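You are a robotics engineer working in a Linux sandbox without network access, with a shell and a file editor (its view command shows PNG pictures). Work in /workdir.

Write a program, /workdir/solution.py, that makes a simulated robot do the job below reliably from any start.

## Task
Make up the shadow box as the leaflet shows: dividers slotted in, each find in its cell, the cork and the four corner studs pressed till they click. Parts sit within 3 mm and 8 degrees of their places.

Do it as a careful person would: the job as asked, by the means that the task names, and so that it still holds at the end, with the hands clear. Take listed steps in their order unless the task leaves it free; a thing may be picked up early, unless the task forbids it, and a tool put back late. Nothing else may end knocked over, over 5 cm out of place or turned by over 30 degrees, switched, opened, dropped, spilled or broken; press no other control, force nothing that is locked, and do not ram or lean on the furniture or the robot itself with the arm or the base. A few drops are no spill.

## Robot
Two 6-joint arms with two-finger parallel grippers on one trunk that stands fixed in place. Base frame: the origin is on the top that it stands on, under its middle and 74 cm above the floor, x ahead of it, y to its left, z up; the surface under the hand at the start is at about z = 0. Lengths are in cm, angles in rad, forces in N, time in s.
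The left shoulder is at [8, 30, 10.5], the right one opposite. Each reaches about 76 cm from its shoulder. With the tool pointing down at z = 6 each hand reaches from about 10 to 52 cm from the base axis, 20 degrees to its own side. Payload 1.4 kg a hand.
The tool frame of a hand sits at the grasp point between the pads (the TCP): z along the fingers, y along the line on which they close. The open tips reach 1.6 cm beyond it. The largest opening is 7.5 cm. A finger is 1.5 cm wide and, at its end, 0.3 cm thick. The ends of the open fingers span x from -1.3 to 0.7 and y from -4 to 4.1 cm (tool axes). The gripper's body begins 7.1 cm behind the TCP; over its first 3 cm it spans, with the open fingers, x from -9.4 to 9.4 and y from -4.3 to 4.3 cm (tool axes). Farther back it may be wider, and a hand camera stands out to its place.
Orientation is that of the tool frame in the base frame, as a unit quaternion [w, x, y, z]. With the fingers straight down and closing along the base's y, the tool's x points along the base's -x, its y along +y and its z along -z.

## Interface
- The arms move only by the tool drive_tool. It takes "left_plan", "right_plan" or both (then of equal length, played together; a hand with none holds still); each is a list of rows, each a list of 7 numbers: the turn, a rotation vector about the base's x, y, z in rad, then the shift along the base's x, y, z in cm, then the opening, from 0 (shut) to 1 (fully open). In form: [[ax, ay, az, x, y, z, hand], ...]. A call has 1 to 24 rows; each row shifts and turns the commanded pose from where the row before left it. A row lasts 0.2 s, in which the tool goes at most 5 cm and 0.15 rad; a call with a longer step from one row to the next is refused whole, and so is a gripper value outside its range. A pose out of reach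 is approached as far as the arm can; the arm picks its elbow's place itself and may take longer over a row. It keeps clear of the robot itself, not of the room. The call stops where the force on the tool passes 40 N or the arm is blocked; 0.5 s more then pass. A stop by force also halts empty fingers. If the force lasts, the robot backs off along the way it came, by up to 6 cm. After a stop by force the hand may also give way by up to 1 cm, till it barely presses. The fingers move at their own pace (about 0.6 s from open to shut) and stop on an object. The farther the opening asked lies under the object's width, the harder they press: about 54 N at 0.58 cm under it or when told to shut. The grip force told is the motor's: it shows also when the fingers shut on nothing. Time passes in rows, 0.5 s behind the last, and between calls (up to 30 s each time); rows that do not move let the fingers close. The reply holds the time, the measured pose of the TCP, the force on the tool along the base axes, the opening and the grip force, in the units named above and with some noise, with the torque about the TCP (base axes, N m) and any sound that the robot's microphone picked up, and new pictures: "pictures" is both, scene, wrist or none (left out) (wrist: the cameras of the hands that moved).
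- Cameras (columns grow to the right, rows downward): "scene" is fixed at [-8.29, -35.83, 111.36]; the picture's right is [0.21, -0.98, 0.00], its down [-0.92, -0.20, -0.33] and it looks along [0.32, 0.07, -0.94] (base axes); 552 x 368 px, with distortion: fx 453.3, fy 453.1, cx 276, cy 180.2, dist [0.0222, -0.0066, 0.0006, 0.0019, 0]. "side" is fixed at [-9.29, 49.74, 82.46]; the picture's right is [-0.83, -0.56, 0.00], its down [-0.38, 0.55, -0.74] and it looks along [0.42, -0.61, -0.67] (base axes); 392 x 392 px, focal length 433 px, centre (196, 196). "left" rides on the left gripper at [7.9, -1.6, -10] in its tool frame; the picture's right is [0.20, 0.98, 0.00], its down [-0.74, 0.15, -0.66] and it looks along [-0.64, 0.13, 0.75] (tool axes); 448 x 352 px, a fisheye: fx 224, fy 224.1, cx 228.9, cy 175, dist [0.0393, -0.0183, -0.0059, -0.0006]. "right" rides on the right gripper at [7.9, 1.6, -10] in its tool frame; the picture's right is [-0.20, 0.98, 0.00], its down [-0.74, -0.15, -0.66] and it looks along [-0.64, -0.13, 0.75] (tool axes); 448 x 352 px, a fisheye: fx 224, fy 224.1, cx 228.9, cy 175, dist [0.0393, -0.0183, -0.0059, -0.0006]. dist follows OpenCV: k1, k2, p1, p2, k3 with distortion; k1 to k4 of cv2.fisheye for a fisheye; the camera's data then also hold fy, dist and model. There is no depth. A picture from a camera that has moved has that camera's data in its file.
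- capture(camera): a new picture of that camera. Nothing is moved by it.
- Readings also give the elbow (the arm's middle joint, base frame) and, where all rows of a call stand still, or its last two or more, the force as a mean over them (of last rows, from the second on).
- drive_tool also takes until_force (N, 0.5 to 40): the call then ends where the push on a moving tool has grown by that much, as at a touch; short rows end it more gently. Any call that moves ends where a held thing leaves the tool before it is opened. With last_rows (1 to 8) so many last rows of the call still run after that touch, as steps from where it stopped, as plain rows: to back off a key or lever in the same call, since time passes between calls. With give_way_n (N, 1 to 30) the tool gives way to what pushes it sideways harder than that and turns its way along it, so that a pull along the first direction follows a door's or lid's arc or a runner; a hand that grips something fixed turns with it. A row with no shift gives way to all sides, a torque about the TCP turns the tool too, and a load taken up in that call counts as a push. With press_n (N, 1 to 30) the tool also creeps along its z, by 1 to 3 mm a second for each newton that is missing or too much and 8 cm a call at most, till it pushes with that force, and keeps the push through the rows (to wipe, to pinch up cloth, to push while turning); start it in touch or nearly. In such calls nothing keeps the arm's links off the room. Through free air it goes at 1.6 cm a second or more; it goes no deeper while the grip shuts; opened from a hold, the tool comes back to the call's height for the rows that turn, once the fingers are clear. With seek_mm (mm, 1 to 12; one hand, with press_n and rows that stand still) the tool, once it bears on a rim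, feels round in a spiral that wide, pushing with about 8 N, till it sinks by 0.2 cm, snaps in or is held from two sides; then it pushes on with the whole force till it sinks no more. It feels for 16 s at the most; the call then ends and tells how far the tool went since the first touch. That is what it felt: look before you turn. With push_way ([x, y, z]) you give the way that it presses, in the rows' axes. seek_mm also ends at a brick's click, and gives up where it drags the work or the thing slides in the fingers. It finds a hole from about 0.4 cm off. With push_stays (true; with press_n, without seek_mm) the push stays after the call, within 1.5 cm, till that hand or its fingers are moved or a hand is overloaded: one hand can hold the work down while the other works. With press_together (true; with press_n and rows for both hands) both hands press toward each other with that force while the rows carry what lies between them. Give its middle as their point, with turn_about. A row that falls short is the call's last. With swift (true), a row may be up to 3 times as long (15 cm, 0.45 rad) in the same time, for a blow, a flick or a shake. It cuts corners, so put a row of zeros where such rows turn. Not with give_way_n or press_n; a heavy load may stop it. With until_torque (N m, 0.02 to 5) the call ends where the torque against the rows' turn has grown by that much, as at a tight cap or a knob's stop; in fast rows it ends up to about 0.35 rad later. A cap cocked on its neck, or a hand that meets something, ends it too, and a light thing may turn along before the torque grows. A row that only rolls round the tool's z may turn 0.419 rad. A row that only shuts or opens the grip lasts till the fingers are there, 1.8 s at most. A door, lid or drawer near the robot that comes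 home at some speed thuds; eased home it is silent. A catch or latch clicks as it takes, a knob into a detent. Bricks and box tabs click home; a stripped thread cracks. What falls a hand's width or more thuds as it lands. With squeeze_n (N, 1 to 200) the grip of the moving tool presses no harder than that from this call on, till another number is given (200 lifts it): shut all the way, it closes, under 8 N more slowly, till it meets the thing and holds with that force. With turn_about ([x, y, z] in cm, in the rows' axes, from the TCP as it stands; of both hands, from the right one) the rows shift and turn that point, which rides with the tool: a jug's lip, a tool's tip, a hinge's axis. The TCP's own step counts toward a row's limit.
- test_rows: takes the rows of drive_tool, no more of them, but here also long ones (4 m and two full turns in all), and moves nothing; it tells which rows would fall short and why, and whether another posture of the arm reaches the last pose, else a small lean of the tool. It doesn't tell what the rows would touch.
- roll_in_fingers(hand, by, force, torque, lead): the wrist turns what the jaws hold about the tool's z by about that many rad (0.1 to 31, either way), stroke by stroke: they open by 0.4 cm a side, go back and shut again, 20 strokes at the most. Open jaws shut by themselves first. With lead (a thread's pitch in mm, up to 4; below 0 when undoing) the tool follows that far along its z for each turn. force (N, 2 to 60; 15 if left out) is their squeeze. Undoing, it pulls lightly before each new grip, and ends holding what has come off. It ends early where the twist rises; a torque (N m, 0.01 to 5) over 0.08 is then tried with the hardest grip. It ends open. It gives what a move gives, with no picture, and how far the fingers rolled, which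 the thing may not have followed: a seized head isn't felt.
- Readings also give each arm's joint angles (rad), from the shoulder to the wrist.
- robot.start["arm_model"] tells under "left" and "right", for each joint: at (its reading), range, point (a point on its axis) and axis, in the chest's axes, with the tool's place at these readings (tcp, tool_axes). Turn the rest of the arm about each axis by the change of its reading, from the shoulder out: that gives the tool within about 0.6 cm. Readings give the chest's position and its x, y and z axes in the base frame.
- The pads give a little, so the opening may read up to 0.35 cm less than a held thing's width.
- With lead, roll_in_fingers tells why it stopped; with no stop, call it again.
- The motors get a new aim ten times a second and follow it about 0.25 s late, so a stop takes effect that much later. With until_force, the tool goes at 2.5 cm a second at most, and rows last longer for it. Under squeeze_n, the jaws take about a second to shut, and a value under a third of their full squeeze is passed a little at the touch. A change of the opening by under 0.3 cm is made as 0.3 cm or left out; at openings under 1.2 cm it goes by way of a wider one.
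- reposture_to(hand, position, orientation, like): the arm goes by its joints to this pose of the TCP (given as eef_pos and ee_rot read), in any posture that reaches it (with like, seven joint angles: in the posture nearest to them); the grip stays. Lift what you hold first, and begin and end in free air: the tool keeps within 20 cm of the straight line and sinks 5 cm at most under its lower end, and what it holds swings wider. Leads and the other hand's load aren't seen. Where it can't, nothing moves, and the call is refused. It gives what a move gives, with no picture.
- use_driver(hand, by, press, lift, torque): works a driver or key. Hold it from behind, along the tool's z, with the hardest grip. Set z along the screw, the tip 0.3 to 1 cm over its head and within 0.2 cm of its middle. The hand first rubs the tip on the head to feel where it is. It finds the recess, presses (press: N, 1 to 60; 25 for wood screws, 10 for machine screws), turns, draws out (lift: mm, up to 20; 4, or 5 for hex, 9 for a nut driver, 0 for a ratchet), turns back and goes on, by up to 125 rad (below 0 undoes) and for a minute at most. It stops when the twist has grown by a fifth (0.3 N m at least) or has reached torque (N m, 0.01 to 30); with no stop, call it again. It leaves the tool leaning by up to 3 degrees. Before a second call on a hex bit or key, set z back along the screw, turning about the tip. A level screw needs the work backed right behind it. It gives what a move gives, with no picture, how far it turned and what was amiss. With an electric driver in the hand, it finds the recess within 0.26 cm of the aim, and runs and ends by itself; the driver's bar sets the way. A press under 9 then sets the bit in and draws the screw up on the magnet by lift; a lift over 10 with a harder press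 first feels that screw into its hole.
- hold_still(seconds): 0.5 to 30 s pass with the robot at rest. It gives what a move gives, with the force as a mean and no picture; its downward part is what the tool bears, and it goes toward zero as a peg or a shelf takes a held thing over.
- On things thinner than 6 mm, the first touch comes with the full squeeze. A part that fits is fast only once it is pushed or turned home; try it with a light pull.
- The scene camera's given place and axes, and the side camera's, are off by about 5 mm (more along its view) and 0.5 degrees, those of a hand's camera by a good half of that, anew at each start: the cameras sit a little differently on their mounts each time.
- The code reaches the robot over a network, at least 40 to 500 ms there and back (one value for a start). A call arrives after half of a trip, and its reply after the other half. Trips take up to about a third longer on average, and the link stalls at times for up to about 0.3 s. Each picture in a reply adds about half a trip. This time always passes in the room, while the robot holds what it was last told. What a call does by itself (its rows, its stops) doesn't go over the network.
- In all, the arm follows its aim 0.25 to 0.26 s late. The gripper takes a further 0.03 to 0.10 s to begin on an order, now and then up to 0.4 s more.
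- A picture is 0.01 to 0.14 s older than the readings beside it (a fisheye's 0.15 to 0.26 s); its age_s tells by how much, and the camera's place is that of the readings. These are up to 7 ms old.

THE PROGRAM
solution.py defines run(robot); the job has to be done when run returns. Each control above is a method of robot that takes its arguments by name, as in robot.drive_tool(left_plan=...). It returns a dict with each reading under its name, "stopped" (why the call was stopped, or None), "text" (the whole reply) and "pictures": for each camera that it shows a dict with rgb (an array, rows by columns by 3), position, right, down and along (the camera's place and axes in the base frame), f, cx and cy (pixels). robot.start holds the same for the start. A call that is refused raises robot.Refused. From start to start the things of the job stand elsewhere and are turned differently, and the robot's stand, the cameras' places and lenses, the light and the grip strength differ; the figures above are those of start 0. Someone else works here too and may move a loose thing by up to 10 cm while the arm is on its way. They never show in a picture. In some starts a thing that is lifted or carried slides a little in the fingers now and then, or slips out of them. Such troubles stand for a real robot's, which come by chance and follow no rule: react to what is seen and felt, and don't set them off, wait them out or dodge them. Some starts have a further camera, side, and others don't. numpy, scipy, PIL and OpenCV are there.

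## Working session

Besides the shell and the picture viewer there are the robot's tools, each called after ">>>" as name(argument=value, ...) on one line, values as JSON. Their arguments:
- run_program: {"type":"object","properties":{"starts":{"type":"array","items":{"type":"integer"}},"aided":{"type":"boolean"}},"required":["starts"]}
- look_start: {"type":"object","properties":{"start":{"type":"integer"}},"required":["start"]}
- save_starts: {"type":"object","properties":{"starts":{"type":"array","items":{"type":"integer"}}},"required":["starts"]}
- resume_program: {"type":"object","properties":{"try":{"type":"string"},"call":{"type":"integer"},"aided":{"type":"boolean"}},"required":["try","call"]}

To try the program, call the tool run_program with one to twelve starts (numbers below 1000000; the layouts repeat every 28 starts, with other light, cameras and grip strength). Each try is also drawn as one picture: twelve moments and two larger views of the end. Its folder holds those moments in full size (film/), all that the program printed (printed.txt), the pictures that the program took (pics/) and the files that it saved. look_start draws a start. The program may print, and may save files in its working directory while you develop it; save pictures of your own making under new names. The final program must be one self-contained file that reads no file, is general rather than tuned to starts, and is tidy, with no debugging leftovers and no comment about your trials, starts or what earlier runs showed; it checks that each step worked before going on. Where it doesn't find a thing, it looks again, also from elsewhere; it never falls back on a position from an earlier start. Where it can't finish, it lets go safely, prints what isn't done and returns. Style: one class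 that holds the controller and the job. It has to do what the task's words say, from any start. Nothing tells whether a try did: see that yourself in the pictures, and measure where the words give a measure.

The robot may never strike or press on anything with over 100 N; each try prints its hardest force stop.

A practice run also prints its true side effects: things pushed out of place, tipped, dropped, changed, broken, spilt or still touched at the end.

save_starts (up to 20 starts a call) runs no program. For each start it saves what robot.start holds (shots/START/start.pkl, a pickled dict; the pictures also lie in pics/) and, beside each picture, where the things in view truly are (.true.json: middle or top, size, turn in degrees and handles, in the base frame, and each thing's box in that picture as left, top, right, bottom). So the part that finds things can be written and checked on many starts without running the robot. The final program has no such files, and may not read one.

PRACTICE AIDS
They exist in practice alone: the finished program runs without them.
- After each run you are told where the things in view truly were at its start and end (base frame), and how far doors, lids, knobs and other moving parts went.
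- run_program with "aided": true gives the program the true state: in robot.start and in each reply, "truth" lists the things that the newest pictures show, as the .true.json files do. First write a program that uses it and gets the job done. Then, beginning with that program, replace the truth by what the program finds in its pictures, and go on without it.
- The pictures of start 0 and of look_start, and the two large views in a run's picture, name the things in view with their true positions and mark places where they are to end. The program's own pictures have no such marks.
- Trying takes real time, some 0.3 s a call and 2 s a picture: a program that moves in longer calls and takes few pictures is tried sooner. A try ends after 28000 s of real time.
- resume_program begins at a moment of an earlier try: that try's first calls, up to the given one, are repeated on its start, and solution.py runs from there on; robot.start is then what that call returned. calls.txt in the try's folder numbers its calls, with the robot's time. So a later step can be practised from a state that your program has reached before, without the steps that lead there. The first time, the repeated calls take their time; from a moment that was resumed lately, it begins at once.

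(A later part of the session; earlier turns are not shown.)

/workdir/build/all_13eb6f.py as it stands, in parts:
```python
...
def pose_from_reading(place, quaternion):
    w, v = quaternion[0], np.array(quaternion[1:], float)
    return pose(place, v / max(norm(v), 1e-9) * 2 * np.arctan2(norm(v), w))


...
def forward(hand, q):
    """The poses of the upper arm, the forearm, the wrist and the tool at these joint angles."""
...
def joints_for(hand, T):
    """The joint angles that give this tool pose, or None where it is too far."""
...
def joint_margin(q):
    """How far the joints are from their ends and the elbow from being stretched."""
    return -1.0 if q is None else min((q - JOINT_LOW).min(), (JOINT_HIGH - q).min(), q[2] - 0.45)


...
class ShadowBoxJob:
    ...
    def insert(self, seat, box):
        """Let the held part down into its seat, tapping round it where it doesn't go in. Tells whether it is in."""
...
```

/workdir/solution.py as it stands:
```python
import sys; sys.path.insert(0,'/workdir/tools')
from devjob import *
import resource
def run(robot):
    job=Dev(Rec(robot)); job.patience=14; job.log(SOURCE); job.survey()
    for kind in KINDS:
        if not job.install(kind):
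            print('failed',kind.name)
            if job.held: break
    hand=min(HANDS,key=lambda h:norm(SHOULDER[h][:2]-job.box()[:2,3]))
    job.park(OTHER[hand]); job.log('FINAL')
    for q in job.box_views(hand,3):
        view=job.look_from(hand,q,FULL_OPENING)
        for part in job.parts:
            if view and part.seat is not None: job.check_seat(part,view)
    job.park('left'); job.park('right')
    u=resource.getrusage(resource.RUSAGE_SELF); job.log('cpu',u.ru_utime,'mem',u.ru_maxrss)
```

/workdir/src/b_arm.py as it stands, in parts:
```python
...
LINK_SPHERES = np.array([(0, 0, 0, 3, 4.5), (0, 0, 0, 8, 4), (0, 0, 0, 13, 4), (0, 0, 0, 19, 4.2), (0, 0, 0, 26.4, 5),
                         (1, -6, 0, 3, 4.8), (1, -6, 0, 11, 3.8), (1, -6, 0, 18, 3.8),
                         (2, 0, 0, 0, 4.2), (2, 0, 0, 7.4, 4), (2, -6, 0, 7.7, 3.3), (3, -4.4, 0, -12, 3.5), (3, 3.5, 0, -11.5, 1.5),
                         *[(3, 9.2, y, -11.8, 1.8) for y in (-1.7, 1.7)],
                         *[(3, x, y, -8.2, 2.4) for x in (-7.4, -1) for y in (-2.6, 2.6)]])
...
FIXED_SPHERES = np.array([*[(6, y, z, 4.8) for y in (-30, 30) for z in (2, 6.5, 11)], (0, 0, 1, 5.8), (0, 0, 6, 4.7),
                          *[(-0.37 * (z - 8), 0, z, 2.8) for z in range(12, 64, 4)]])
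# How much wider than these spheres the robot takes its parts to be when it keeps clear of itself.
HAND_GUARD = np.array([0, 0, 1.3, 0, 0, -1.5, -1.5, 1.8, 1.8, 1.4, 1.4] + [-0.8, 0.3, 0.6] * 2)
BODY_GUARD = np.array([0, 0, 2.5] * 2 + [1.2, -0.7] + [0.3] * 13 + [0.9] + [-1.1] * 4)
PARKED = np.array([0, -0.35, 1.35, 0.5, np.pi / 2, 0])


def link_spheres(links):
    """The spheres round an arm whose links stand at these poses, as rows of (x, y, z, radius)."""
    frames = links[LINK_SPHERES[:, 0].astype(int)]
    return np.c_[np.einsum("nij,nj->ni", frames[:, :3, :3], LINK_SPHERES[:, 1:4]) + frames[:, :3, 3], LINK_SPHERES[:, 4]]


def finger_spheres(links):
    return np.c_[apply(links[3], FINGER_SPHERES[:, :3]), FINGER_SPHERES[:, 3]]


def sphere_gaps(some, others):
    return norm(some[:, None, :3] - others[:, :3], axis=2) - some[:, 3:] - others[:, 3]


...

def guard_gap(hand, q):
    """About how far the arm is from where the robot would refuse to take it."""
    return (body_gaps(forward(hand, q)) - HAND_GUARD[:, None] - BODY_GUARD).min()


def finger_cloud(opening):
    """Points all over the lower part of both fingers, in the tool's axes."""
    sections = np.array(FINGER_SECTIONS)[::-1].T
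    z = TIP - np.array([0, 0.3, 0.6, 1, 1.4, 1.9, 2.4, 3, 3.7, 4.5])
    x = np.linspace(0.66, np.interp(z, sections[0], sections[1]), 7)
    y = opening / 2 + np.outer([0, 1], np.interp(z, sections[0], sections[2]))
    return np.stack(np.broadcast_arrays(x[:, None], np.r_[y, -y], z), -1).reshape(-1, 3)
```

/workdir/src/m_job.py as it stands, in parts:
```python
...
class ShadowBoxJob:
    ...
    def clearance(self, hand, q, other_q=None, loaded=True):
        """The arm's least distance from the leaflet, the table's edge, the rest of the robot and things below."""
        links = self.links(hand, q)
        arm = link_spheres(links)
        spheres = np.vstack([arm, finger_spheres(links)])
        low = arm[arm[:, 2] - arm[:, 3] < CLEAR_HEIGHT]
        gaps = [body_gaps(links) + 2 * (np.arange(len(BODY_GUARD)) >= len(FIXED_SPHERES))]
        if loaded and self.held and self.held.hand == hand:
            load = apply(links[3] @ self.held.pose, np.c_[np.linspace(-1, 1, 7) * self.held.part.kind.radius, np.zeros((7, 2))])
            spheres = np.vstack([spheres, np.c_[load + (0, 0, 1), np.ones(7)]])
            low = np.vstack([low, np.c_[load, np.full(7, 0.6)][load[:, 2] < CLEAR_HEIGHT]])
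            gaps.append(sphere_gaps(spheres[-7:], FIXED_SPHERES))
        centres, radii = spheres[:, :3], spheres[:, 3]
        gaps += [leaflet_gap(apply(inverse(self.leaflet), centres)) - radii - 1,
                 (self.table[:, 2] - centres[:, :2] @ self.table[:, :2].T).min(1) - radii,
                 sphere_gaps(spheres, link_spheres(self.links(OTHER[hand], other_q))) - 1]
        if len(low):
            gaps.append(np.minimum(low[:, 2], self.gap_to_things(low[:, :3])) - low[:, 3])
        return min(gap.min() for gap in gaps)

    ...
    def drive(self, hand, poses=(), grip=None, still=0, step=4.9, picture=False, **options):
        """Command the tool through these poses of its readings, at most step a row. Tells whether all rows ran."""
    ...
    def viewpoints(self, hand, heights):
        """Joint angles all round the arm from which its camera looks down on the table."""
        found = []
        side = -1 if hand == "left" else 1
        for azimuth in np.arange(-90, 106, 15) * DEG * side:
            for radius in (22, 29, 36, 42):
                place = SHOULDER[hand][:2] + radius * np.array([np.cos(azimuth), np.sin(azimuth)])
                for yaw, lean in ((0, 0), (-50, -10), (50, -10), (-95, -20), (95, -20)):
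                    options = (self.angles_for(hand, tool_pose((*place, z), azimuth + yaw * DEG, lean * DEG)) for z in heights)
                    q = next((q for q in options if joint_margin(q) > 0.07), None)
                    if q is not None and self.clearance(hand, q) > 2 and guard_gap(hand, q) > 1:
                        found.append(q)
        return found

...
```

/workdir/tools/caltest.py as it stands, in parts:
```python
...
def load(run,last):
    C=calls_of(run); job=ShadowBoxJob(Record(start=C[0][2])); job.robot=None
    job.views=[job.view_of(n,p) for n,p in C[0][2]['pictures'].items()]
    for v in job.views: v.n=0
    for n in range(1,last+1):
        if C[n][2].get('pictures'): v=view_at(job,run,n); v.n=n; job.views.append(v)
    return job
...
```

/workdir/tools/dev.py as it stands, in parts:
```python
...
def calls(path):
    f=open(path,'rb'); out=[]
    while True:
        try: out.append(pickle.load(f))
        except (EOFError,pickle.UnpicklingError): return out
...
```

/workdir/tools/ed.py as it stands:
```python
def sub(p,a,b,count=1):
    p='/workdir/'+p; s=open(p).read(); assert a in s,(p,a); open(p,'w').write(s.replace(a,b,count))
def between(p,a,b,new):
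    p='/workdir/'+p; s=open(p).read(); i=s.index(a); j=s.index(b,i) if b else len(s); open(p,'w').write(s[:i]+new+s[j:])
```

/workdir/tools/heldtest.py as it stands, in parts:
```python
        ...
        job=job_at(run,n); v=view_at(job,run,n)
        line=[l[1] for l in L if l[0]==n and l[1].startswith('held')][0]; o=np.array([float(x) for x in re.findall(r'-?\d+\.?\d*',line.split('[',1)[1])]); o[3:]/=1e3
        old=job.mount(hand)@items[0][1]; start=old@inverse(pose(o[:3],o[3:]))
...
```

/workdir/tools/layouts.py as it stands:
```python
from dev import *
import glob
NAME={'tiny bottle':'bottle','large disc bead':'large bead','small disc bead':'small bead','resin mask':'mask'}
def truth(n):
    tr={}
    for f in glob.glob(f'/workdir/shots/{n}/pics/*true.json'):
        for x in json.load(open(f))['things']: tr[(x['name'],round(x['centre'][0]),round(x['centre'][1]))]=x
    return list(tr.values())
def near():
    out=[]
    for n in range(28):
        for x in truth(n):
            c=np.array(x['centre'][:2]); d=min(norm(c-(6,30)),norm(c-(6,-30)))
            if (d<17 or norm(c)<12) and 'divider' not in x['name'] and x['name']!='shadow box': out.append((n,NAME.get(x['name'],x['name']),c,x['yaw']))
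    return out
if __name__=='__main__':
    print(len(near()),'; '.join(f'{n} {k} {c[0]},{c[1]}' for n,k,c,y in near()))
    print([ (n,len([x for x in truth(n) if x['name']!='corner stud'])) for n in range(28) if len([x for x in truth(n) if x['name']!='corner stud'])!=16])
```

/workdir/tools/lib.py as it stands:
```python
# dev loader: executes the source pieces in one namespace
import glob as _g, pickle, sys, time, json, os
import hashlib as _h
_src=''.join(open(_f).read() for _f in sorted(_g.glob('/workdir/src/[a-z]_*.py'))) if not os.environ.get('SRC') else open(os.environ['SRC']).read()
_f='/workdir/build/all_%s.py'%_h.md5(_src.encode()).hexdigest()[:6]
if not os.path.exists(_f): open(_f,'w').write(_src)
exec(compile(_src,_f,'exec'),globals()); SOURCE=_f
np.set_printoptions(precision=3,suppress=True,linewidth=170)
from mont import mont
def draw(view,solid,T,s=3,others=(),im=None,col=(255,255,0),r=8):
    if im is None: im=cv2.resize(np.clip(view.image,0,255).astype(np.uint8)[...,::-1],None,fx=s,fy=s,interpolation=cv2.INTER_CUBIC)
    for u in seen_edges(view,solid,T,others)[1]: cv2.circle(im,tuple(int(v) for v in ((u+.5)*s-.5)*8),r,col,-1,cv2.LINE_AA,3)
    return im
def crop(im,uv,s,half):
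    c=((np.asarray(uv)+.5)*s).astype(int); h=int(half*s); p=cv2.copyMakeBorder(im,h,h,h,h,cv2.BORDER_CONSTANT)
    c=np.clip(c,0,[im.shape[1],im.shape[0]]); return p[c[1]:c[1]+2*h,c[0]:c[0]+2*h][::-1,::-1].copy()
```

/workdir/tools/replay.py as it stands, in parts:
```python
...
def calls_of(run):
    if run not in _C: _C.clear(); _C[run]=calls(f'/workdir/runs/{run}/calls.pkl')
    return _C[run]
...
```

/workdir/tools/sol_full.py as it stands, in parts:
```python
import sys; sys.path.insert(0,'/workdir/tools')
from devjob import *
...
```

```bash
cd /workdir/tools; cat probes.py gdata.py; cat > /tmp/p.py <<'EOF'
import sys; sys.path.insert(0,'/workdir/tools')
from dev import *
import collections,re
P=calls('/workdir/runs/020_start3/probe.pkl')
if len(P)==1: P=P[0]
print(len(P)); c=collections.Counter(); ex={}
for p in P:
    k=re.sub(r'-?\d+\.?\d*','N',p[-1]); c[k]+=1; ex[k]=p[-1]
for k,n in c.most_common(7): print(n,ex[k][:700],'\n')
EOF
python /tmp/p.py; python layouts.py
```

```text
from layouts import *
import re,collections
D=[x for f in glob.glob('/workdir/runs/020_start*/probe.pkl') for x in pickle.load(open(f,'rb'))]
def parse(t):
    m=re.search(r'short: row ([\d, ]+) \(row \d+: (.*?); short by ([\d.]+) cm and ([\d.]+) rad',t)
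    return None if not m else ([int(x) for x in m[1].split(',')],m[2],float(m[3]),float(m[4]))
if __name__=='__main__':
    print(len(D),collections.Counter((parse(d[4]) or [0,d[4][:30]])[1] for d in D))
    R=collections.defaultdict(dict)
    for hand,P,o,tag,t in D:
        if tag:
            p=parse(t); key=(hand[0],tag[2],int(tag[3])); r=R[tag[:2]].setdefault(key,{})
            if tag[4]=='in': r['slack']=4 if not p else (4-p[2] if p[0][0]==13 else (-p[2] if p[0][0]==12 else -9))
            else: r['up']=6.2 if not p else 6.2-p[2]
    pos={(n,k):c for n,k,c,y in near()}
    for k in sorted(R):
        ok=sorted([(-r['slack'],abs(key[1]),key,r.get('up')) for key,r in R[k].items() if r['slack']>-1.5])
        best={}
        for s,_,key,up in ok: best.setdefault(key[:2],(key[2],-s,up))
        print(k[0],k[1],pos.get(k),' '.join(f"{h}{l}:{v[1]:.1f}"+('' if v[2] is None or v[2]>6 else f'^{v[2]:.0f}') for (h,l),v in sorted(best.items(),key=lambda kv:abs(kv[0][1]))[:8]))
from probes import *
def data():
    B=[];F=[]
    for hand,P,o,tag,t in D:
        p=parse(t)
        if p and 'body' not in p[1]: continue
        n=p[0][0]-1 if p else len(P)
        for T in P[9:n]: F.append((hand,T,o))
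        if p and n>=11 and p[3]==0:
            d=P[n][:3,3]-P[n-1][:3,3]; L=norm(d)
            if p[2]<L-0.15: B.append((hand,shifted(P[n],-d/L*p[2]),o,d/L))
    return B,F
if __name__=='__main__':
    B,F=data(); print(len(B),len(F)); pickle.dump((B,F),open('/workdir/runs/guard.pkl','wb'))
    pts=np.vstack([apply(T,finger_cloud(o)) for h,T,o,*_ in B+F[::2]])
    ims=[]
    for z in (0,1,2,3.5,5,7):
        im=np.zeros((560,260,3),np.uint8); s=pts[abs(pts[:,2]-z)<0.3]
        u=((s[:,0]+6)*10).astype(int); v=((10-s[:,1])*10).astype(int); k=(u>=0)&(u<260)&(v>=0)&(v<560); im[v[k],u[k]]=255
        for x in range(-4,20,5): im[:,(x+6)*10,2]=160
        for y in range(-45,10,5): im[(10-y)*10,:,2]=160
        cv2.circle(im,(120,400),3,(0,255,0),-1); cv2.circle(im,(60,100),3,(0,255,0),-1); cv2.putText(im,f'z={z}',(3,14),0,.5,(0,255,255),1); ims.append(im)
    cv2.imwrite('/workdir/v/a.png',np.hstack(ims))
918
205 right hand would fall short: row 14, 15 (row 14: the arm would meet the robot's body; short by 2.2 cm and 0.0 rad; no clear posture reaches the last pose from here) 

127 every row is in reach 

109 right hand would fall short: row 13, 14, 15 (row 13: the arm would meet the robot's body; short by 2.3 cm and 0.0 rad; no clear posture reaches the last pose from here) 

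70 right hand would fall short: row 15 (row 15: the arm would meet the robot's body; short by 0.7 cm and 0.0 rad; no clear posture reaches the last pose from here; it does with the tool turned by [0.192, -0.175, 0.017] rad about the base axes) 

66 right hand would fall short: row 12, 13, 14, 15 (row 12: the arm would meet the robot's body; short by 3.2 cm and 0.0 rad; no clear posture reaches the last pose from here) 

41 right hand would fall short: row 15 (row 15: the arm would meet the robot's body; short by 1.5 cm and 0.0 rad; no clear posture reaches the last pose from here) 

33 right hand would fall short: row 7, 8, 9, 10, 11, 12, 13, 14, 15 (row 7: the arm would meet the robot's body; short by 3.0 cm and 0.122 rad; no clear posture reaches the last pose from here) 

63 0 teal spool 18.2,-36.5; 1 teal spool 20.8,-27.9; 1 large bead 11.4,-44.5; 1 cork 16.5,-29.9; 2 domino 5.0,-8.3; 2 mask 12.8,-19.1; 3 small cog 8.7,4.5; 3 domino 5.7,-7.2; 3 cork 19.3,-22.1; 4 small cog 0.0,-36.8; 4 domino 1.5,-14.5; 4 mask 11.8,-21.2; 5 teal spool 13.3,-42.0; 5 mask 5.9,-9.5; 5 thimble 15.4,-31.4; 6 large bead 6.9,5.6; 6 small bead 12.3,-20.3; 7 red spool 6.7,-45.7; 7 domino 17.0,-21.3; 7 thimble 20.1,-37.2; 8 bottle 13.0,-22.7; 8 large bead 20.2,-28.9; 9 red spool 21.8,-31.1; 9 large cog 11.8,-14.8; 10 large cog 12.5,-15.6; 10 mask 16.1,-27.8; 11 teal spool 16.1,-21.4; 11 domino 5.4,-7.1; 11 thimble 16.5,-36.9; 11 cork 16.8,-28.3; 12 red spool 20.5,-37.6; 12 thimble 14.2,-39.8; 13 red spool 15.1,-24.3; 13 large bead 14.2,-16.1; 14 teal spool 11.0,-41.1; 14 small cog 16.9,-19.8; 14 domino 9.1,-5.2; 14 mask 7.8,-16.3; 14 cork 15.4,-41.2; 15 teal spool 8.2,4.2; 15 domino 19.9,-20.4; 15 cork 3.8,-14.5; 16 red spool 20.1,-35.6; 16 domino 10.3,-2.1; 17 large cog 14.5,-42.3; 17 thimble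 13.7,-23.9; 17 cork 21.7,-30.5; 18 large cog 12.7,-21.4; 18 domino 4.4,-44.1; 19 red spool 3.0,-17.3; 19 teal spool 11.5,-1.8; 20 large cog 4.6,-17.1; 20 mask 21.1,-33.0; 21 red spool 16.3,24.7; 21 large bead 8.0,-14.6; 22 large cog 6.1,-16.3; 22 small cog 8.6,-2.3; 22 cork 19.0,-28.6; 24 red spool 7.6,-5.7; 24 large cog 5.0,-15.7; 24 small cog 17.0,-35.3; 26 large cog 22.3,-30.3; 26 thimble 9.6,0.5
[(10, 15), (20, 15)]
```

```bash
cd /workdir/tools; cat > gfit.py <<'EOF'
# fit spheres to the guard's boundary (right-hand convention; left poses are mirrored)
from dev import *
B,F=pickle.load(open('/workdir/runs/guard.pkl','rb'))
def prep(D):
    L=[];O=[]
    for d in D:
        q=joints_for(d[0],d[1])
        if q is not None and joint_margin(q)>-0.02: L.append(forward('right',q)); O.append(d[2])
    return np.array(L,np.float32),np.array(O,np.float32)
if not os.path.exists('/tmp/gprep.pkl'): pickle.dump((prep(B),prep(F)),open('/tmp/gprep.pkl','wb'))
(LB,OB),(LF,OF)=pickle.load(open('/tmp/gprep.pkl','rb'))
LB,LF=(np.concatenate([L,np.tile(np.eye(4,dtype=np.float32),(len(L),1,1,1))],1) for L in (LB,LF))   # frame 4 = base
def world(S,fr,L):
    M=L[:,fr]; return np.einsum('nsij,sj->nsi',M[:,:,:3,:3],S[:,:3])+M[:,:,:3,3]
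def gaps(H,hf,Bd,bf,L):
    a,b=world(H,hf,L),world(Bd,bf,L)
    d=np.sqrt(np.maximum((a*a).sum(2)[:,:,None]+(b*b).sum(2)[:,None]-2*a@b.transpose(0,2,1),1e-6))-H[:,3,None]-Bd[:,3]
    return d,a,b
def report(H,hf,Bd,bf):
    g=gaps(H,hf,Bd,bf,LB)[0]; m=g.reshape(len(g),-1).min(1); f=np.concatenate([gaps(H,hf,Bd,bf,LF[i:i+4000])[0].min((1,2)) for i in range(0,len(LF),4000)])
    print('boundary',np.percentile(m,[1,5,25,50,75,95,99]).round(2),'free<-.3 %.4f <-1 %.4f'%((f<-.3).mean(),(f<-1).mean()),flush=True)
    i,j=np.unravel_index(g.reshape(len(g),-1).argmin(1),g.shape[1:]); return m,i,j
def train(H,hf,Bd,bf,steps,lr0,soft0,tie=None,seed=0):
    rng=np.random.default_rng(seed); P=[H,Bd]; m=[0*H,0*Bd]; v=[0*H,0*Bd]
    for t in range(1,steps+1):
        ib,jf=rng.integers(len(LB),size=400),rng.integers(len(LF),size=500); L=np.concatenate([LB[ib],LF[jf]])
        d,a,b=gaps(H,hf,Bd,bf,L); soft=soft0*(1-t/steps)+.03; g=d.min((1,2))
        w=np.exp((g[:,None,None]-d)/soft); w/=w.sum((1,2),keepdims=True)
        e=g.copy(); e[400:]=np.minimum(e[400:],0)*3; e=e/np.sqrt(e*e+.25**2)
        w*=e[:,None,None]; u=w/(d+H[:,3,None]+Bd[:,3])
        ga=a*u.sum(2)[...,None]-u@b; gb=b*u.sum(1)[...,None]-u.transpose(0,2,1)@a
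        G=[np.c_[np.einsum('nsij,nsi->sj',L[:,hf,:3,:3],ga),-w.sum((0,2))],np.c_[np.einsum('nsij,nsi->sj',L[:,bf,:3,:3],gb),-w.sum((0,1))]]
        for k in (0,1):
            m[k]=.9*m[k]+.1*G[k]; v[k]=.99*v[k]+.01*G[k]**2
            P[k]-=(lr0*(1.03-t/steps)*m[k]/(np.sqrt(v[k]/(1-.99**t))+.5)).astype(np.float32)
        if tie: tie(H,Bd)
def show(S,fr,used):
    for k in np.lexsort((S[:,2],fr)): print('  ',fr[k],S[k].round(1),(used==k).sum(),end=';')
    print()
if __name__=='__main__':
    print(len(LB),len(LF),np.unique(OB.round(1)))
    H=np.vstack([LINK_SPHERES[HAND_SPHERES,1:],FINGER_SPHERES]).astype(np.float32); H[:,3]+=HAND_GUARD; hf=np.r_[LINK_SPHERES[HAND_SPHERES,0],[3]*6].astype(int)
    Bd=np.vstack([FIXED_SPHERES,LINK_SPHERES[:5,1:]]).astype(np.float32); Bd[:,3]+=BODY_GUARD; bf=np.r_[[4]*len(FIXED_SPHERES),[0]*5]
    report(H,hf,Bd,bf)
    H=np.vstack([H,[(x,y,z,2) for x in (-5,0) for y in (-4,4) for z in (-5,-9)],[(8,1.6,-9,2),(5,0,-8,2)]]).astype(np.float32); hf=np.r_[hf,[3]*10]
    Bd=np.vstack([Bd,[(6,s*30+y,3,3) for s in (-1,1) for y in (-8,-4,4,8)],[(6,-30,14,3)]]).astype(np.float32); bf=np.r_[bf,[4]*9]
    for r in range(3):
        train(H,hf,Bd,bf,1200,.06,.4,seed=r); m,i,j=report(H,hf,Bd,bf)
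    show(H,hf,i); show(Bd,bf,j); pickle.dump((H,hf,Bd,bf),open('/tmp/g1.pkl','wb'))
EOF
time OMP_NUM_THREADS=1 python gfit.py; cat /tmp/calstress.txt
```

```text
6171 27376 [0.5 2.9 3.  3.3 3.4 3.5 3.6 4.3 4.4 4.5 4.6 7.5]
boundary [-3.22 -2.33 -0.76  0.09  1.48  3.82  5.05] free<-.3 0.0506 <-1 0.0255
boundary [-0.75 -0.46 -0.13  0.02  0.16  0.39  0.58] free<-.3 0.0083 <-1 0.0005
boundary [-0.75 -0.46 -0.13  0.02  0.16  0.38  0.57] free<-.3 0.0084 <-1 0.0004
boundary [-0.75 -0.45 -0.14  0.01  0.16  0.38  0.58] free<-.3 0.0084 <-1 0.0004
   2 [-0.  -0.1 -0.7  4.2] 2;   2 [-7.1 -0.2  7.1  4. ] 9;   2 [ 0.9 -0.   7.7  2.9] 50;   3 [ -4.5   0.  -13.5   3.6] 43;   3 [  3.4   1.1 -12.6   1.4] 27;   3 [  9.8   1.5 -11.5   1. ] 562;   3 [  9.1   2.6 -11.5   1.2] 499;   3 [  8.1   1.  -11.2   1. ] 105;   3 [  4.4   0.2 -10.4   0.2] 5;   3 [-7.9 -1.9 -7.8  2.2] 27;   3 [-4.8  3.  -7.8  0.8] 0;   3 [-0.4  3.  -7.7  0.8] 0;   3 [-8.   3.1 -7.5  2.2] 34;   3 [-4.4 -2.9 -7.5  0.6] 0;   3 [-2.5  1.9 -7.2  2. ] 0;   3 [-0.1 -2.8 -7.1  1.6] 27;   3 [-1.3 -2.4 -6.8  2.2] 0;   3 [-8.5  5.8 -6.4  1.5] 261;   3 [-8.7 -6.  -6.1  1.2] 178;   3 [-0.  -5.9 -6.   1.3] 692;   3 [ 0.   5.5 -5.7  1.6] 665;   3 [-4.2  3.5 -5.6  3.7] 460;   3 [-4.1 -3.7 -5.6  3.4] 463;   3 [ 0.1 -4.7 -3.2  1.5] 551;   3 [ 0.1  4.5 -3.1  1.6] 583;   3 [-0.4  3.7  0.6  1.7] 472;   3 [-0.4 -3.7  0.6  1.7] 456;
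   0 [-0.1 -0.2  2.8  4.4] 185;   0 [-0.2 -0.4  4.9  4.4] 395;   0 [-0.5  0.2  9.8  3.9] 69;   0 [ 0.  -0.  19.   3.1] 0;   0 [ 0.  -0.  26.4  3.9] 0;   4 [ 5.2 30.5  2.2  3.8] 0;   4 [ 6. 38.  3.  3.] 0;   4 [ 6. 34.  3.  3.] 0;   4 [1.  0.6 3.4 3.7] 251;   4 [ 1.2 -0.6  3.6  3.4] 241;   4 [ 5.9 21.6  4.   2.8] 120;   4 [ 7.1 22.3  4.2  2.9] 246;   4 [  6.5 -37.1   4.2   3.3] 900;   4 [  5.5 -37.4   4.2   3.1] 414;   4 [  6.4 -21.8   4.3   2.8] 372;   4 [  7.3 -22.8   4.4   2.8] 624;   4 [  6.5 -29.8   4.4   3.4] 128;   4 [ 5.9 30.1  6.5  4.6] 0;   4 [ 0.2 -0.1  8.7  2.7] 197;   4 [  7.2 -30.7  10.    4.8] 629;   4 [  6.1 -29.9  10.1   5.9] 1314;   4 [ 6.9 30.4 10.6  5.9] 9;   4 [-1.2 -0.1 13.2  1.7] 57;   4 [  5.8 -30.   13.4   1.9] 0;   4 [-2.6 -0.1 17.2  1.8] 15;   4 [-5.6 -0.3 21.1  3.1] 5;   4 [-7.9 -0.  28.   2.6] 0;   4 [-8.9 -0.  32.   3.1] 0;   4 [-10.4  -0.   36.    3.1] 0;   4 [-11.8  -0.   40.    3.1] 0;   4 [-13.3  -0.   44.    3.1] 0;   4 [-14.8  -0.   48.    3.1] 0;   4 [-16.3  -0.   52.    3.1] 0;   4 [-17.8  -0.   56.    3.1] 0;   4 [-19.2  -0.   60.    3.1] 0;
019_start12 True [ 26.147 -15.613   6.192   0.029] True 9 [26.14 -15.60 6.19 0.03] max err [np.float64(0.04), np.float64(0.04)] cpu 10
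019_start13 True [26.627 -8.533  4.71  -0.004] True 9 [26.62 -8.53 4.71 -0.01] max err [np.float64(0.04), np.float64(0.06)] cpu 11
019_start14 True [ 28.29  -10.15    4.59   -0.014] True 9 [28.24 -10.07 4.59 -0.02] max err [np.float64(0.12), np.float64(0.06)] cpu 16
019_start15 True [30.627 21.898  4.919  0.012] True 9 [30.64 21.88 4.92 0.02] max err [np.float64(0.05), np.float64(0.12)] cpu 10
019_start16 True [26.537 -3.612  4.799  0.005] True 9 [26.54 -3.60 4.80 0.01] max err [np.float64(0.06), np.float64(0.07)] cpu 11
019_start18 True [ 28.345 -10.536   4.683  -0.016] True 9 [28.33 -10.54 4.68 -0.01] max err [np.float64(0.03), np.float64(0.06)] cpu 13
019_start19 True [27.214 10.317  4.722 -0.   ] True 9 [27.21 10.32 4.72 -0.00] max err [np.float64(0.07), np.float64(0.06)] cpu 13
019_start20 True [ 22.367 -13.602   4.703   0.009] True 9 [22.37 -13.60 4.70 0.01] max err [np.float64(0.05), np.float64(0.04)] cpu 13
019_start22 True [27.276 10.318  4.828  0.002] True 9 [27.27 10.33 4.83 0.00] max err [np.float64(0.03), np.float64(0.06)] cpu 10
018_start1 True [ 27.316 -10.393   4.653  -0.004] True 9 [27.34 -10.43 4.65 -0.01] max err [np.float64(0.03), np.float64(0.06)] cpu 9
018_start3 True [27.929 15.282  4.725 -0.003] True 9 [27.91 15.30 4.73 -0.01] max err [np.float64(0.06), np.float64(0.05)] cpu 12
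017_start4 True [21.364 -3.224  2.918  0.015] True 9 [21.36 -3.23 2.92 0.01] max err [np.float64(0.02), np.float64(0.04)] cpu 16
017_start5 True [21.985  4.249  3.159 -0.004] True 9 [22.00 4.24 3.16 -0.00] max err [np.float64(0.08), np.float64(0.05)] cpu 15
017_start10 True [28.159 -1.106  4.747 -0.006] True 9 [28.15 -1.08 4.75 -0.01] max err [np.float64(0.06), np.float64(0.05)] cpu 14
real	2m9.741s
user	2m8.344s
sys	0m0.351s
```

```bash
cd /workdir/tools; cat > /tmp/p.py <<'EOF'
import sys; sys.path.insert(0,'/workdir/tools')
from gfit import *
pairs=[(-.4,3.7,.6,1.7),(.1,4.6,-3.2,1.55),(-4.15,3.6,-5.6,3.55),(0,5.7,-5.9,1.45),(-8.6,5.9,-6.2,1.35)]
H=np.array(pairs+[(x,-y,z,r) for x,y,z,r in pairs]+[(9.6,1.5,-11.5,1.2),(9,2.6,-11.5,1.2),(-4.5,0,-13.5,3.6),(3.4,1.1,-12.6,1.4),(.9,0,7.7,2.9),(-7.1,0,7.1,4),(0,0,-.7,4.2)],np.float32); hf=np.array([3]*14+[2]*3)
feet=[(6.3,22.3,4.2,3.1),(6,37.3,4.2,3.3),(6.5,30,4.4,3.4),(6.2,30,10.1,6)]
Bd=np.array(feet+[(x,-y,z,r) for x,y,z,r in feet]+[(1.1,0,3.5,3.9),(.2,0,8.7,2.7),(-1.2,0,13.2,1.7),(-2.6,0,17.2,1.8),(-5.6,0,21.1,3.1),(0,0,2.8,4.4),(0,0,5.5,4.4),(0,0,10,3.9),(0,0,15,3.5)],np.float32); bf=np.array([4]*13+[0]*4)
def tie(H,Bd):
    m=(H[:5]+H[5:10]*(1,-1,1,1))/2; H[:5]=m; H[5:10]=m*(1,-1,1,1); Bd[:4]=Bd[4:8]*(1,-1,1,1); Bd[8:,1]=0; Bd[13:,0]=0; H[14:,1]=0; H[12,1]=0
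report(H,hf,Bd,bf)
train(H,hf,Bd,bf,1500,.04,.2,tie); m,i,j=report(H,hf,Bd,bf); show(H,hf,i); show(Bd,bf,j)
EOF
OMP_NUM_THREADS=1 python /tmp/p.py; tail -2 /tmp/calstress.txt
```

```text
boundary [-0.86 -0.56 -0.19  0.05  0.28  0.64  0.94] free<-.3 0.0115 <-1 0.0007
boundary [-0.86 -0.49 -0.14  0.02  0.17  0.41  0.65] free<-.3 0.0088 <-1 0.0007
   2 [ 0.5  0.  -0.7  4.8] 2;   2 [-7.3  0.   6.9  4.9] 9;   2 [1.1 0.  7.9 3.8] 57;   3 [ -5.3   0.  -13.1   4.6] 43;   3 [  9.8   1.6 -11.8   2.1] 595;   3 [  9.3   3.2 -11.4   1.8] 482;   3 [  7.1   1.3 -11.4   2.6] 129;   3 [-8.7  5.8 -6.4  2.5] 270;   3 [-8.7 -5.8 -6.4  2.5] 198;   3 [ 0.1  5.9 -5.9  2.5] 669;   3 [ 0.1 -5.9 -5.9  2.5] 732;   3 [-4.3  3.7 -5.6  4.6] 480;   3 [-4.3 -3.7 -5.6  4.6] 474;   3 [ 0.   4.6 -3.1  2.8] 586;   3 [ 0.  -4.6 -3.1  2.8] 556;   3 [-0.4  3.8  0.7  2.8] 464;   3 [-0.4 -3.8  0.7  2.8] 425;
   0 [0.  0.  2.7 3.1] 173;   0 [0.  0.  4.9 3.2] 374;   0 [0.  0.  8.5 2.3] 99;   0 [ 0.   0.  13.7  2.6] 17;   4 [0.2 0.  3.4 3.4] 495;   4 [ 6.  36.8  4.2  2.6] 0;   4 [  6.  -36.8   4.2   2.6] 1323;   4 [ 6.3 22.8  4.3  2.4] 367;   4 [  6.3 -22.8   4.3   2.4] 1006;   4 [ 6.1 29.9  4.5  2.7] 0;   4 [  6.1 -29.9   4.5   2.7] 125;   4 [0.  0.  8.6 1.8] 190;   4 [ 6.1 29.9 10.1  4.8] 8;   4 [  6.1 -29.9  10.1   4.8] 1913;   4 [-1.2  0.  13.6  0.5] 60;   4 [-2.7  0.  17.4  0.9] 16;   4 [-6.   0.  21.6  2.3] 5;
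017_start11 True [26.619 -1.225  4.621  0.011] True 9 [26.66 -1.27 4.62 0.01] max err [np.float64(0.04), np.float64(0.08)] cpu 10
017_start17 True [30.633 -3.702  4.542  0.006] True 9 [30.57 -3.80 4.54 0.00] max err [np.float64(0.12), np.float64(0.12)] cpu 19
```

```bash
cd /workdir/tools; cat > /tmp/e.py <<'EOF'
import sys; sys.path.insert(0,'/workdir/tools')
from ed import *
between('src/b_arm.py','# How much wider than these','PARKED =','''# The wider spheres by which the robot keeps its right hand clear of itself; index 4 is the base.
HAND_GUARD = np.array([*[(3, x, side * y, z, radius) for side in (-1, 1) for x, y, z, radius in (
    (-0.4, 3.8, 0.7, 2.8), (0, 4.6, -3.1, 2.8), (-4.3, 3.7, -5.6, 4.6), (0.1, 5.9, -5.9, 2.5), (-8.7, 5.8, -6.4, 2.5))],
    (3, 9.8, 1.6, -11.8, 2.1), (3, 9.3, 3.2, -11.4, 1.8), (3, 7.1, 1.3, -11.4, 2.6), (3, -5.3, 0, -13.1, 4.6),
    (2, 1.1, 0, 7.9, 3.8), (2, -7.3, 0, 6.9, 4.9), (2, 0.5, 0, -0.7, 4.8)])
BODY_GUARD = np.array([*[(4, x, side * y, z, radius) for side in (-1, 1) for x, y, z, radius in (
    (6.3, 22.8, 4.3, 2.4), (6.1, 29.9, 4.5, 2.7), (6, 36.8, 4.2, 2.6), (6.1, 29.9, 10.1, 4.8))],
    (4, 0.2, 0, 3.4, 3.4), (4, 0, 0, 8.6, 1.8), (4, -1.2, 0, 13.6, 0.5), (4, -2.7, 0, 17.4, 0.9),
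    *[(4, -0.37 * (z - 8), 0, z, 1.8) for z in range(22, 64, 4)],
    (0, 0, 0, 2.7, 3.1), (0, 0, 0, 4.9, 3.2), *[(0, 0, 0, z, 2.5) for z in (9, 14, 19, 24)]])
''')
between('src/b_arm.py','def link_spheres(links):','def finger_spheres','''def link_spheres(links, table=LINK_SPHERES):
    """The spheres round an arm whose links stand at these poses, as rows of (x, y, z, radius)."""
    frames = links[table[:, 0].astype(int)]
    return np.c_[np.einsum("nij,nj->ni", frames[:, :3, :3], table[:, 1:4]) + frames[:, :3, 3], table[:, 4]]


''')
between('src/b_arm.py','def guard_gap(hand, q):','def finger_cloud','''def guard_gap(q):
    """About how far an arm is from where the robot would refuse to take it."""
    links = np.array([*forward("right", q), np.eye(4)])
    return sphere_gaps(link_spheres(links, HAND_GUARD), link_spheres(links, BODY_GUARD)).min()


''')
sub('src/m_job.py','guard_gap(hand, q)','guard_gap(q)'); sub('src/o_plan.py','guard_gap(hand, q)','guard_gap(q)')
sub('src/m_job.py','np.arange(len(BODY_GUARD)) >= len(FIXED_SPHERES))]','np.arange(len(FIXED_SPHERES) + 5) >= len(FIXED_SPHERES))]')
EOF
python /tmp/e.py; cat > /tmp/p.py <<'EOF'
import sys; sys.path.insert(0,'/workdir/tools')
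from replay import *
for d in sorted(glob.glob('/workdir/runs/01[5-9]*')):
    run=os.path.basename(d); C=calls_of(run); out=[]
    for n,(name,k,r) in enumerate(C):
        if name!='drive_tool': continue
        h='left' if 'left_plan' in k else 'right'
        q=joints_for(h,pose_from_reading(r[h+'_eef_pos'],r[h+'_ee_rot']))
        if q is None: continue
        links=np.array([*forward('right',q),np.eye(4)]); g=sphere_gaps(link_spheres(links,HAND_GUARD),link_spheres(links,BODY_GUARD)); i,j=np.unravel_index(g.argmin(),g.shape)
        bad='out of reach' in r['text']
        if g.min()<-.2 or bad: out.append(f"{'X' if bad else ''}{g.min():.1f}/h{i}b{j}/o{r[h+'_opening']:.0f}")
    if out: print(run,' '.join(list(dict.fromkeys(out))[:14]))
EOF
python /tmp/p.py
```

```text
Traceback (most recent call last):
  File "/tmp/p.py", line 4, in <module>
    run=os.path.basename(d); C=calls_of(run); out=[]
                               ~~~~~~~~^^^^^
  File "/workdir/tools/replay.py", line 7, in calls_of
    if run not in _C: _C.clear(); _C[run]=calls(f'/workdir/runs/{run}/calls.pkl')
                                          ~~~~~^^^^^^^^^^^^^^^^^^^^^^^^^^^^^^^^^^
  File "/workdir/tools/dev.py", line 13, in calls
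    f=open(path,'rb'); out=[]
FileNotFoundError: [Errno 2] No such file or directory: '/workdir/runs/016_start0/calls.pkl'
```

```bash
cd /workdir/tools; sed -i 's/01\[5-9\]/01[7-9]/' /tmp/p.py; python /tmp/p.py
```

```text
017_start10 -1.2/h6b3/o5 X-1.2/h6b3/o5 -1.4/h6b3/o5 -1.3/h6b3/o5 -0.8/h8b3/o5 -0.4/h7b0/o5 -0.7/h7b0/o5 -0.7/h7b0/o3 -1.5/h6b3/o3 -0.7/h6b3/o7 -0.7/h6b3/o5
017_start11 -0.2/h3b11/o7
017_start17 -0.2/h0b3/o2 -0.3/h0b3/o7
017_start4 -0.3/h11b3/o4 -0.4/h11b3/o4 -0.2/h11b3/o4 -0.4/h11b3/o2
017_start5 -0.7/h1b3/o4 X-0.9/h1b3/o4 -0.9/h1b3/o4 X0.2/h11b24/o4
019_start14 -0.6/h6b0/o4 X-0.7/h6b0/o4 -0.7/h6b0/o4 -0.7/h5b0/o4
019_start15 X0.1/h10b10/o4 X0.4/h10b10/o4 X0.1/h10b11/o4 X0.3/h10b10/o4 X0.0/h10b11/o4 X0.2/h10b10/o4 -0.3/h1b4/o4 -0.2/h1b4/o4
019_start16 -0.3/h1b3/o3 -0.2/h1b3/o1
019_start18 X-1.3/h1b2/o4 -1.3/h1b2/o4 -0.6/h0b2/o4
019_start20 X0.5/h5b0/o5
019_start21 -0.4/h6b0/o4 -0.5/h6b0/o2
019_start22 X0.5/h1b3/o3 X1.0/h5b0/o3 X0.5/h5b4/o3 X0.3/h1b3/o3 X0.2/h1b3/o3 X0.9/h5b0/o3 X1.2/h5b0/o3 X0.8/h5b0/o3 X0.7/h5b0/o3 X0.6/h5b0/o3
```

```bash
cd /workdir/tools; ls -t | head -20; grep -l probe.pkl *.py; cat sol_guard.py 2>/dev/null | head -70
```

```text
gfit.py
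calstress.py
caltest.py
coldata.py
meas2.py
gdata.py
probes.py
__pycache__
layouts.py
sum.py
sol_full.py
devjob.py
prof.py
meas.py
ed.py
plantest.py
replay.py
divtest.py
heldtest.py
guard.py
guard.py
probes.py
```

```bash
cd /workdir/tools; grep -l probe.pkl ../*.py ../build/* /tmp/*.py 2>/dev/null; ls ../runs/020_start3; cat ../runs/020_start3/solution.py 2>/dev/null | head -60
```

```text
calls.txt
film
film.png
pics
printed.txt
probe.pkl
solution.py
import sys; sys.path.insert(0,'/workdir/tools')
from layouts import *
import re,os
def run(robot):
    job=ShadowBoxJob(robot); me=int(os.getcwd().split('start')[1]); rng=np.random.default_rng(me); D=[]; t0=time.time()
    def probe(hand,poses,opening,tag):
        q=joints_for(hand,poses[0]); q0=job.angles(hand)
        if joint_margin(q)<0.0: return None
        high=joints_for(hand,raised(poses[0],5)); mid=np.array([q[0],0.2,1.5,1.2,np.pi/2,q[5]])
        way=[q0+(mid-q0)*s for s in np.linspace(0,1,7)[1:]]+[mid+(q-mid)*s for s in np.linspace(0,1,6)[1:-1]]
        job.grip[hand]=opening; P=[forward(hand,w)[3] for w in way]+poses
        try: t=robot.test_rows(**{hand+'_plan':job.rows_through(hand,P,np.inf,np.inf)})['text']
        except robot.Refused as e: t='refused '+str(e)
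        D.append((hand,np.array(P),opening,tag,t)); m=re.search(r'short: row (\d+)',t)
        return int(m[1])-11 if m else 99
    def outward(c):
        f=min([(6,30),(6,-30),(0,0)],key=lambda f:norm(c-f)+(4 if f==(0,0) else 0)); return np.r_[(c-f)/norm(c-f),0]
    jobs=[x for x in near() if min(norm(x[2]-(6,30)),norm(x[2]-(6,-30)))<16 or norm(x[2])<9.5]+[(20,'red spool',np.array([12.9,-36.4]),0)]
    for n,name,c,yaw in jobs[me%12::12]:
        kind=[k for k in KINDS if k.name==name][0]; out=outward(c)
        for hand in HANDS:
            for lean in (0,15,-15,30,-30,45,-45,60,-60):
                for spin in np.arange(0,360,20):
                    G=flat_pose(*c,spin*DEG)@hold_pose(kind,(0,0,0),lean*DEG); G=raised(G,-0.3)
                    if joint_margin(joints_for(hand,G))<0.02: continue
                    A=shifted(G,out*7+(0,0,2))
                    r=probe(hand,[A,G,shifted(G,-out*4)],kind.width+1.3,(n,name,lean,spin,'in'))
                    if r is not None and r>=2: probe(hand,[A,G,raised(G,6.2)],kind.width+1.3,(n,name,lean,spin,'up'))
    while time.time()-t0<420:
        a=rng.uniform(0,2*np.pi); mast=rng.random()<0.2; f=np.array((0,0) if mast else (6,-30)); u=np.array([np.cos(a),np.sin(a),0])
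        z=rng.choice([0.8,1.5,2.5,4,7,10]); hand=rng.choice(HANDS) if mast else 'right'
        A=tool_pose(np.r_[f,z]+u*rng.uniform(17,22),rng.uniform(0,2*np.pi),rng.uniform(-60,45)*DEG)@pose(turn=(rng.choice([0,0,rng.uniform(-.5,.5)]),0,0))
        if A[0,3]<-6: continue
        n=0
        while n<16 and joint_margin(joints_for(hand,shifted(A,-u*(n+1))))>0.01: n+=1
        if n>=4: probe(hand,[A]+[shifted(A,-u*s) for s in np.linspace(0,n,5)[1:]],rng.choice([0.5,3,4.5,7.5]),None)
    pickle.dump(D,open('probe.pkl','wb')); print(len(D))
```

```bash
cd /workdir; python - <<'EOF'
s=open('runs/020_start3/solution.py').read()
a=s.index("    jobs=[x for"); b=s.index("    while time.time()-t0<420")
s=s[:a]+"    O=[0.5,2.2,3.3,4.4,5.2,3.8][me%6]\n    for h in HANDS: job.drive(h,grip=O,still=6)\n    O=job.reply['right_opening']; print(O)\n"+s[b:]
s=s.replace("rng.choice([0.5,3,4.5,7.5])","O").replace("<420","<330").replace("default_rng(me)","default_rng(me+100)").replace("rng.choice([0.8,1.5,2.5,4,7,10])","rng.choice([0.3,0.8,1.5,2.5,4,7])")
open('solution.py','w').write(s)
EOF
tail -14 solution.py | head -6
```

```text
    def outward(c):
        f=min([(6,30),(6,-30),(0,0)],key=lambda f:norm(c-f)+(4 if f==(0,0) else 0)); return np.r_[(c-f)/norm(c-f),0]
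    O=[0.5,2.2,3.3,4.4,5.2,3.8][me%6]
    for h in HANDS: job.drive(h,grip=O,still=6)
    O=job.reply['right_opening']; print(O)
    while time.time()-t0<330:
```

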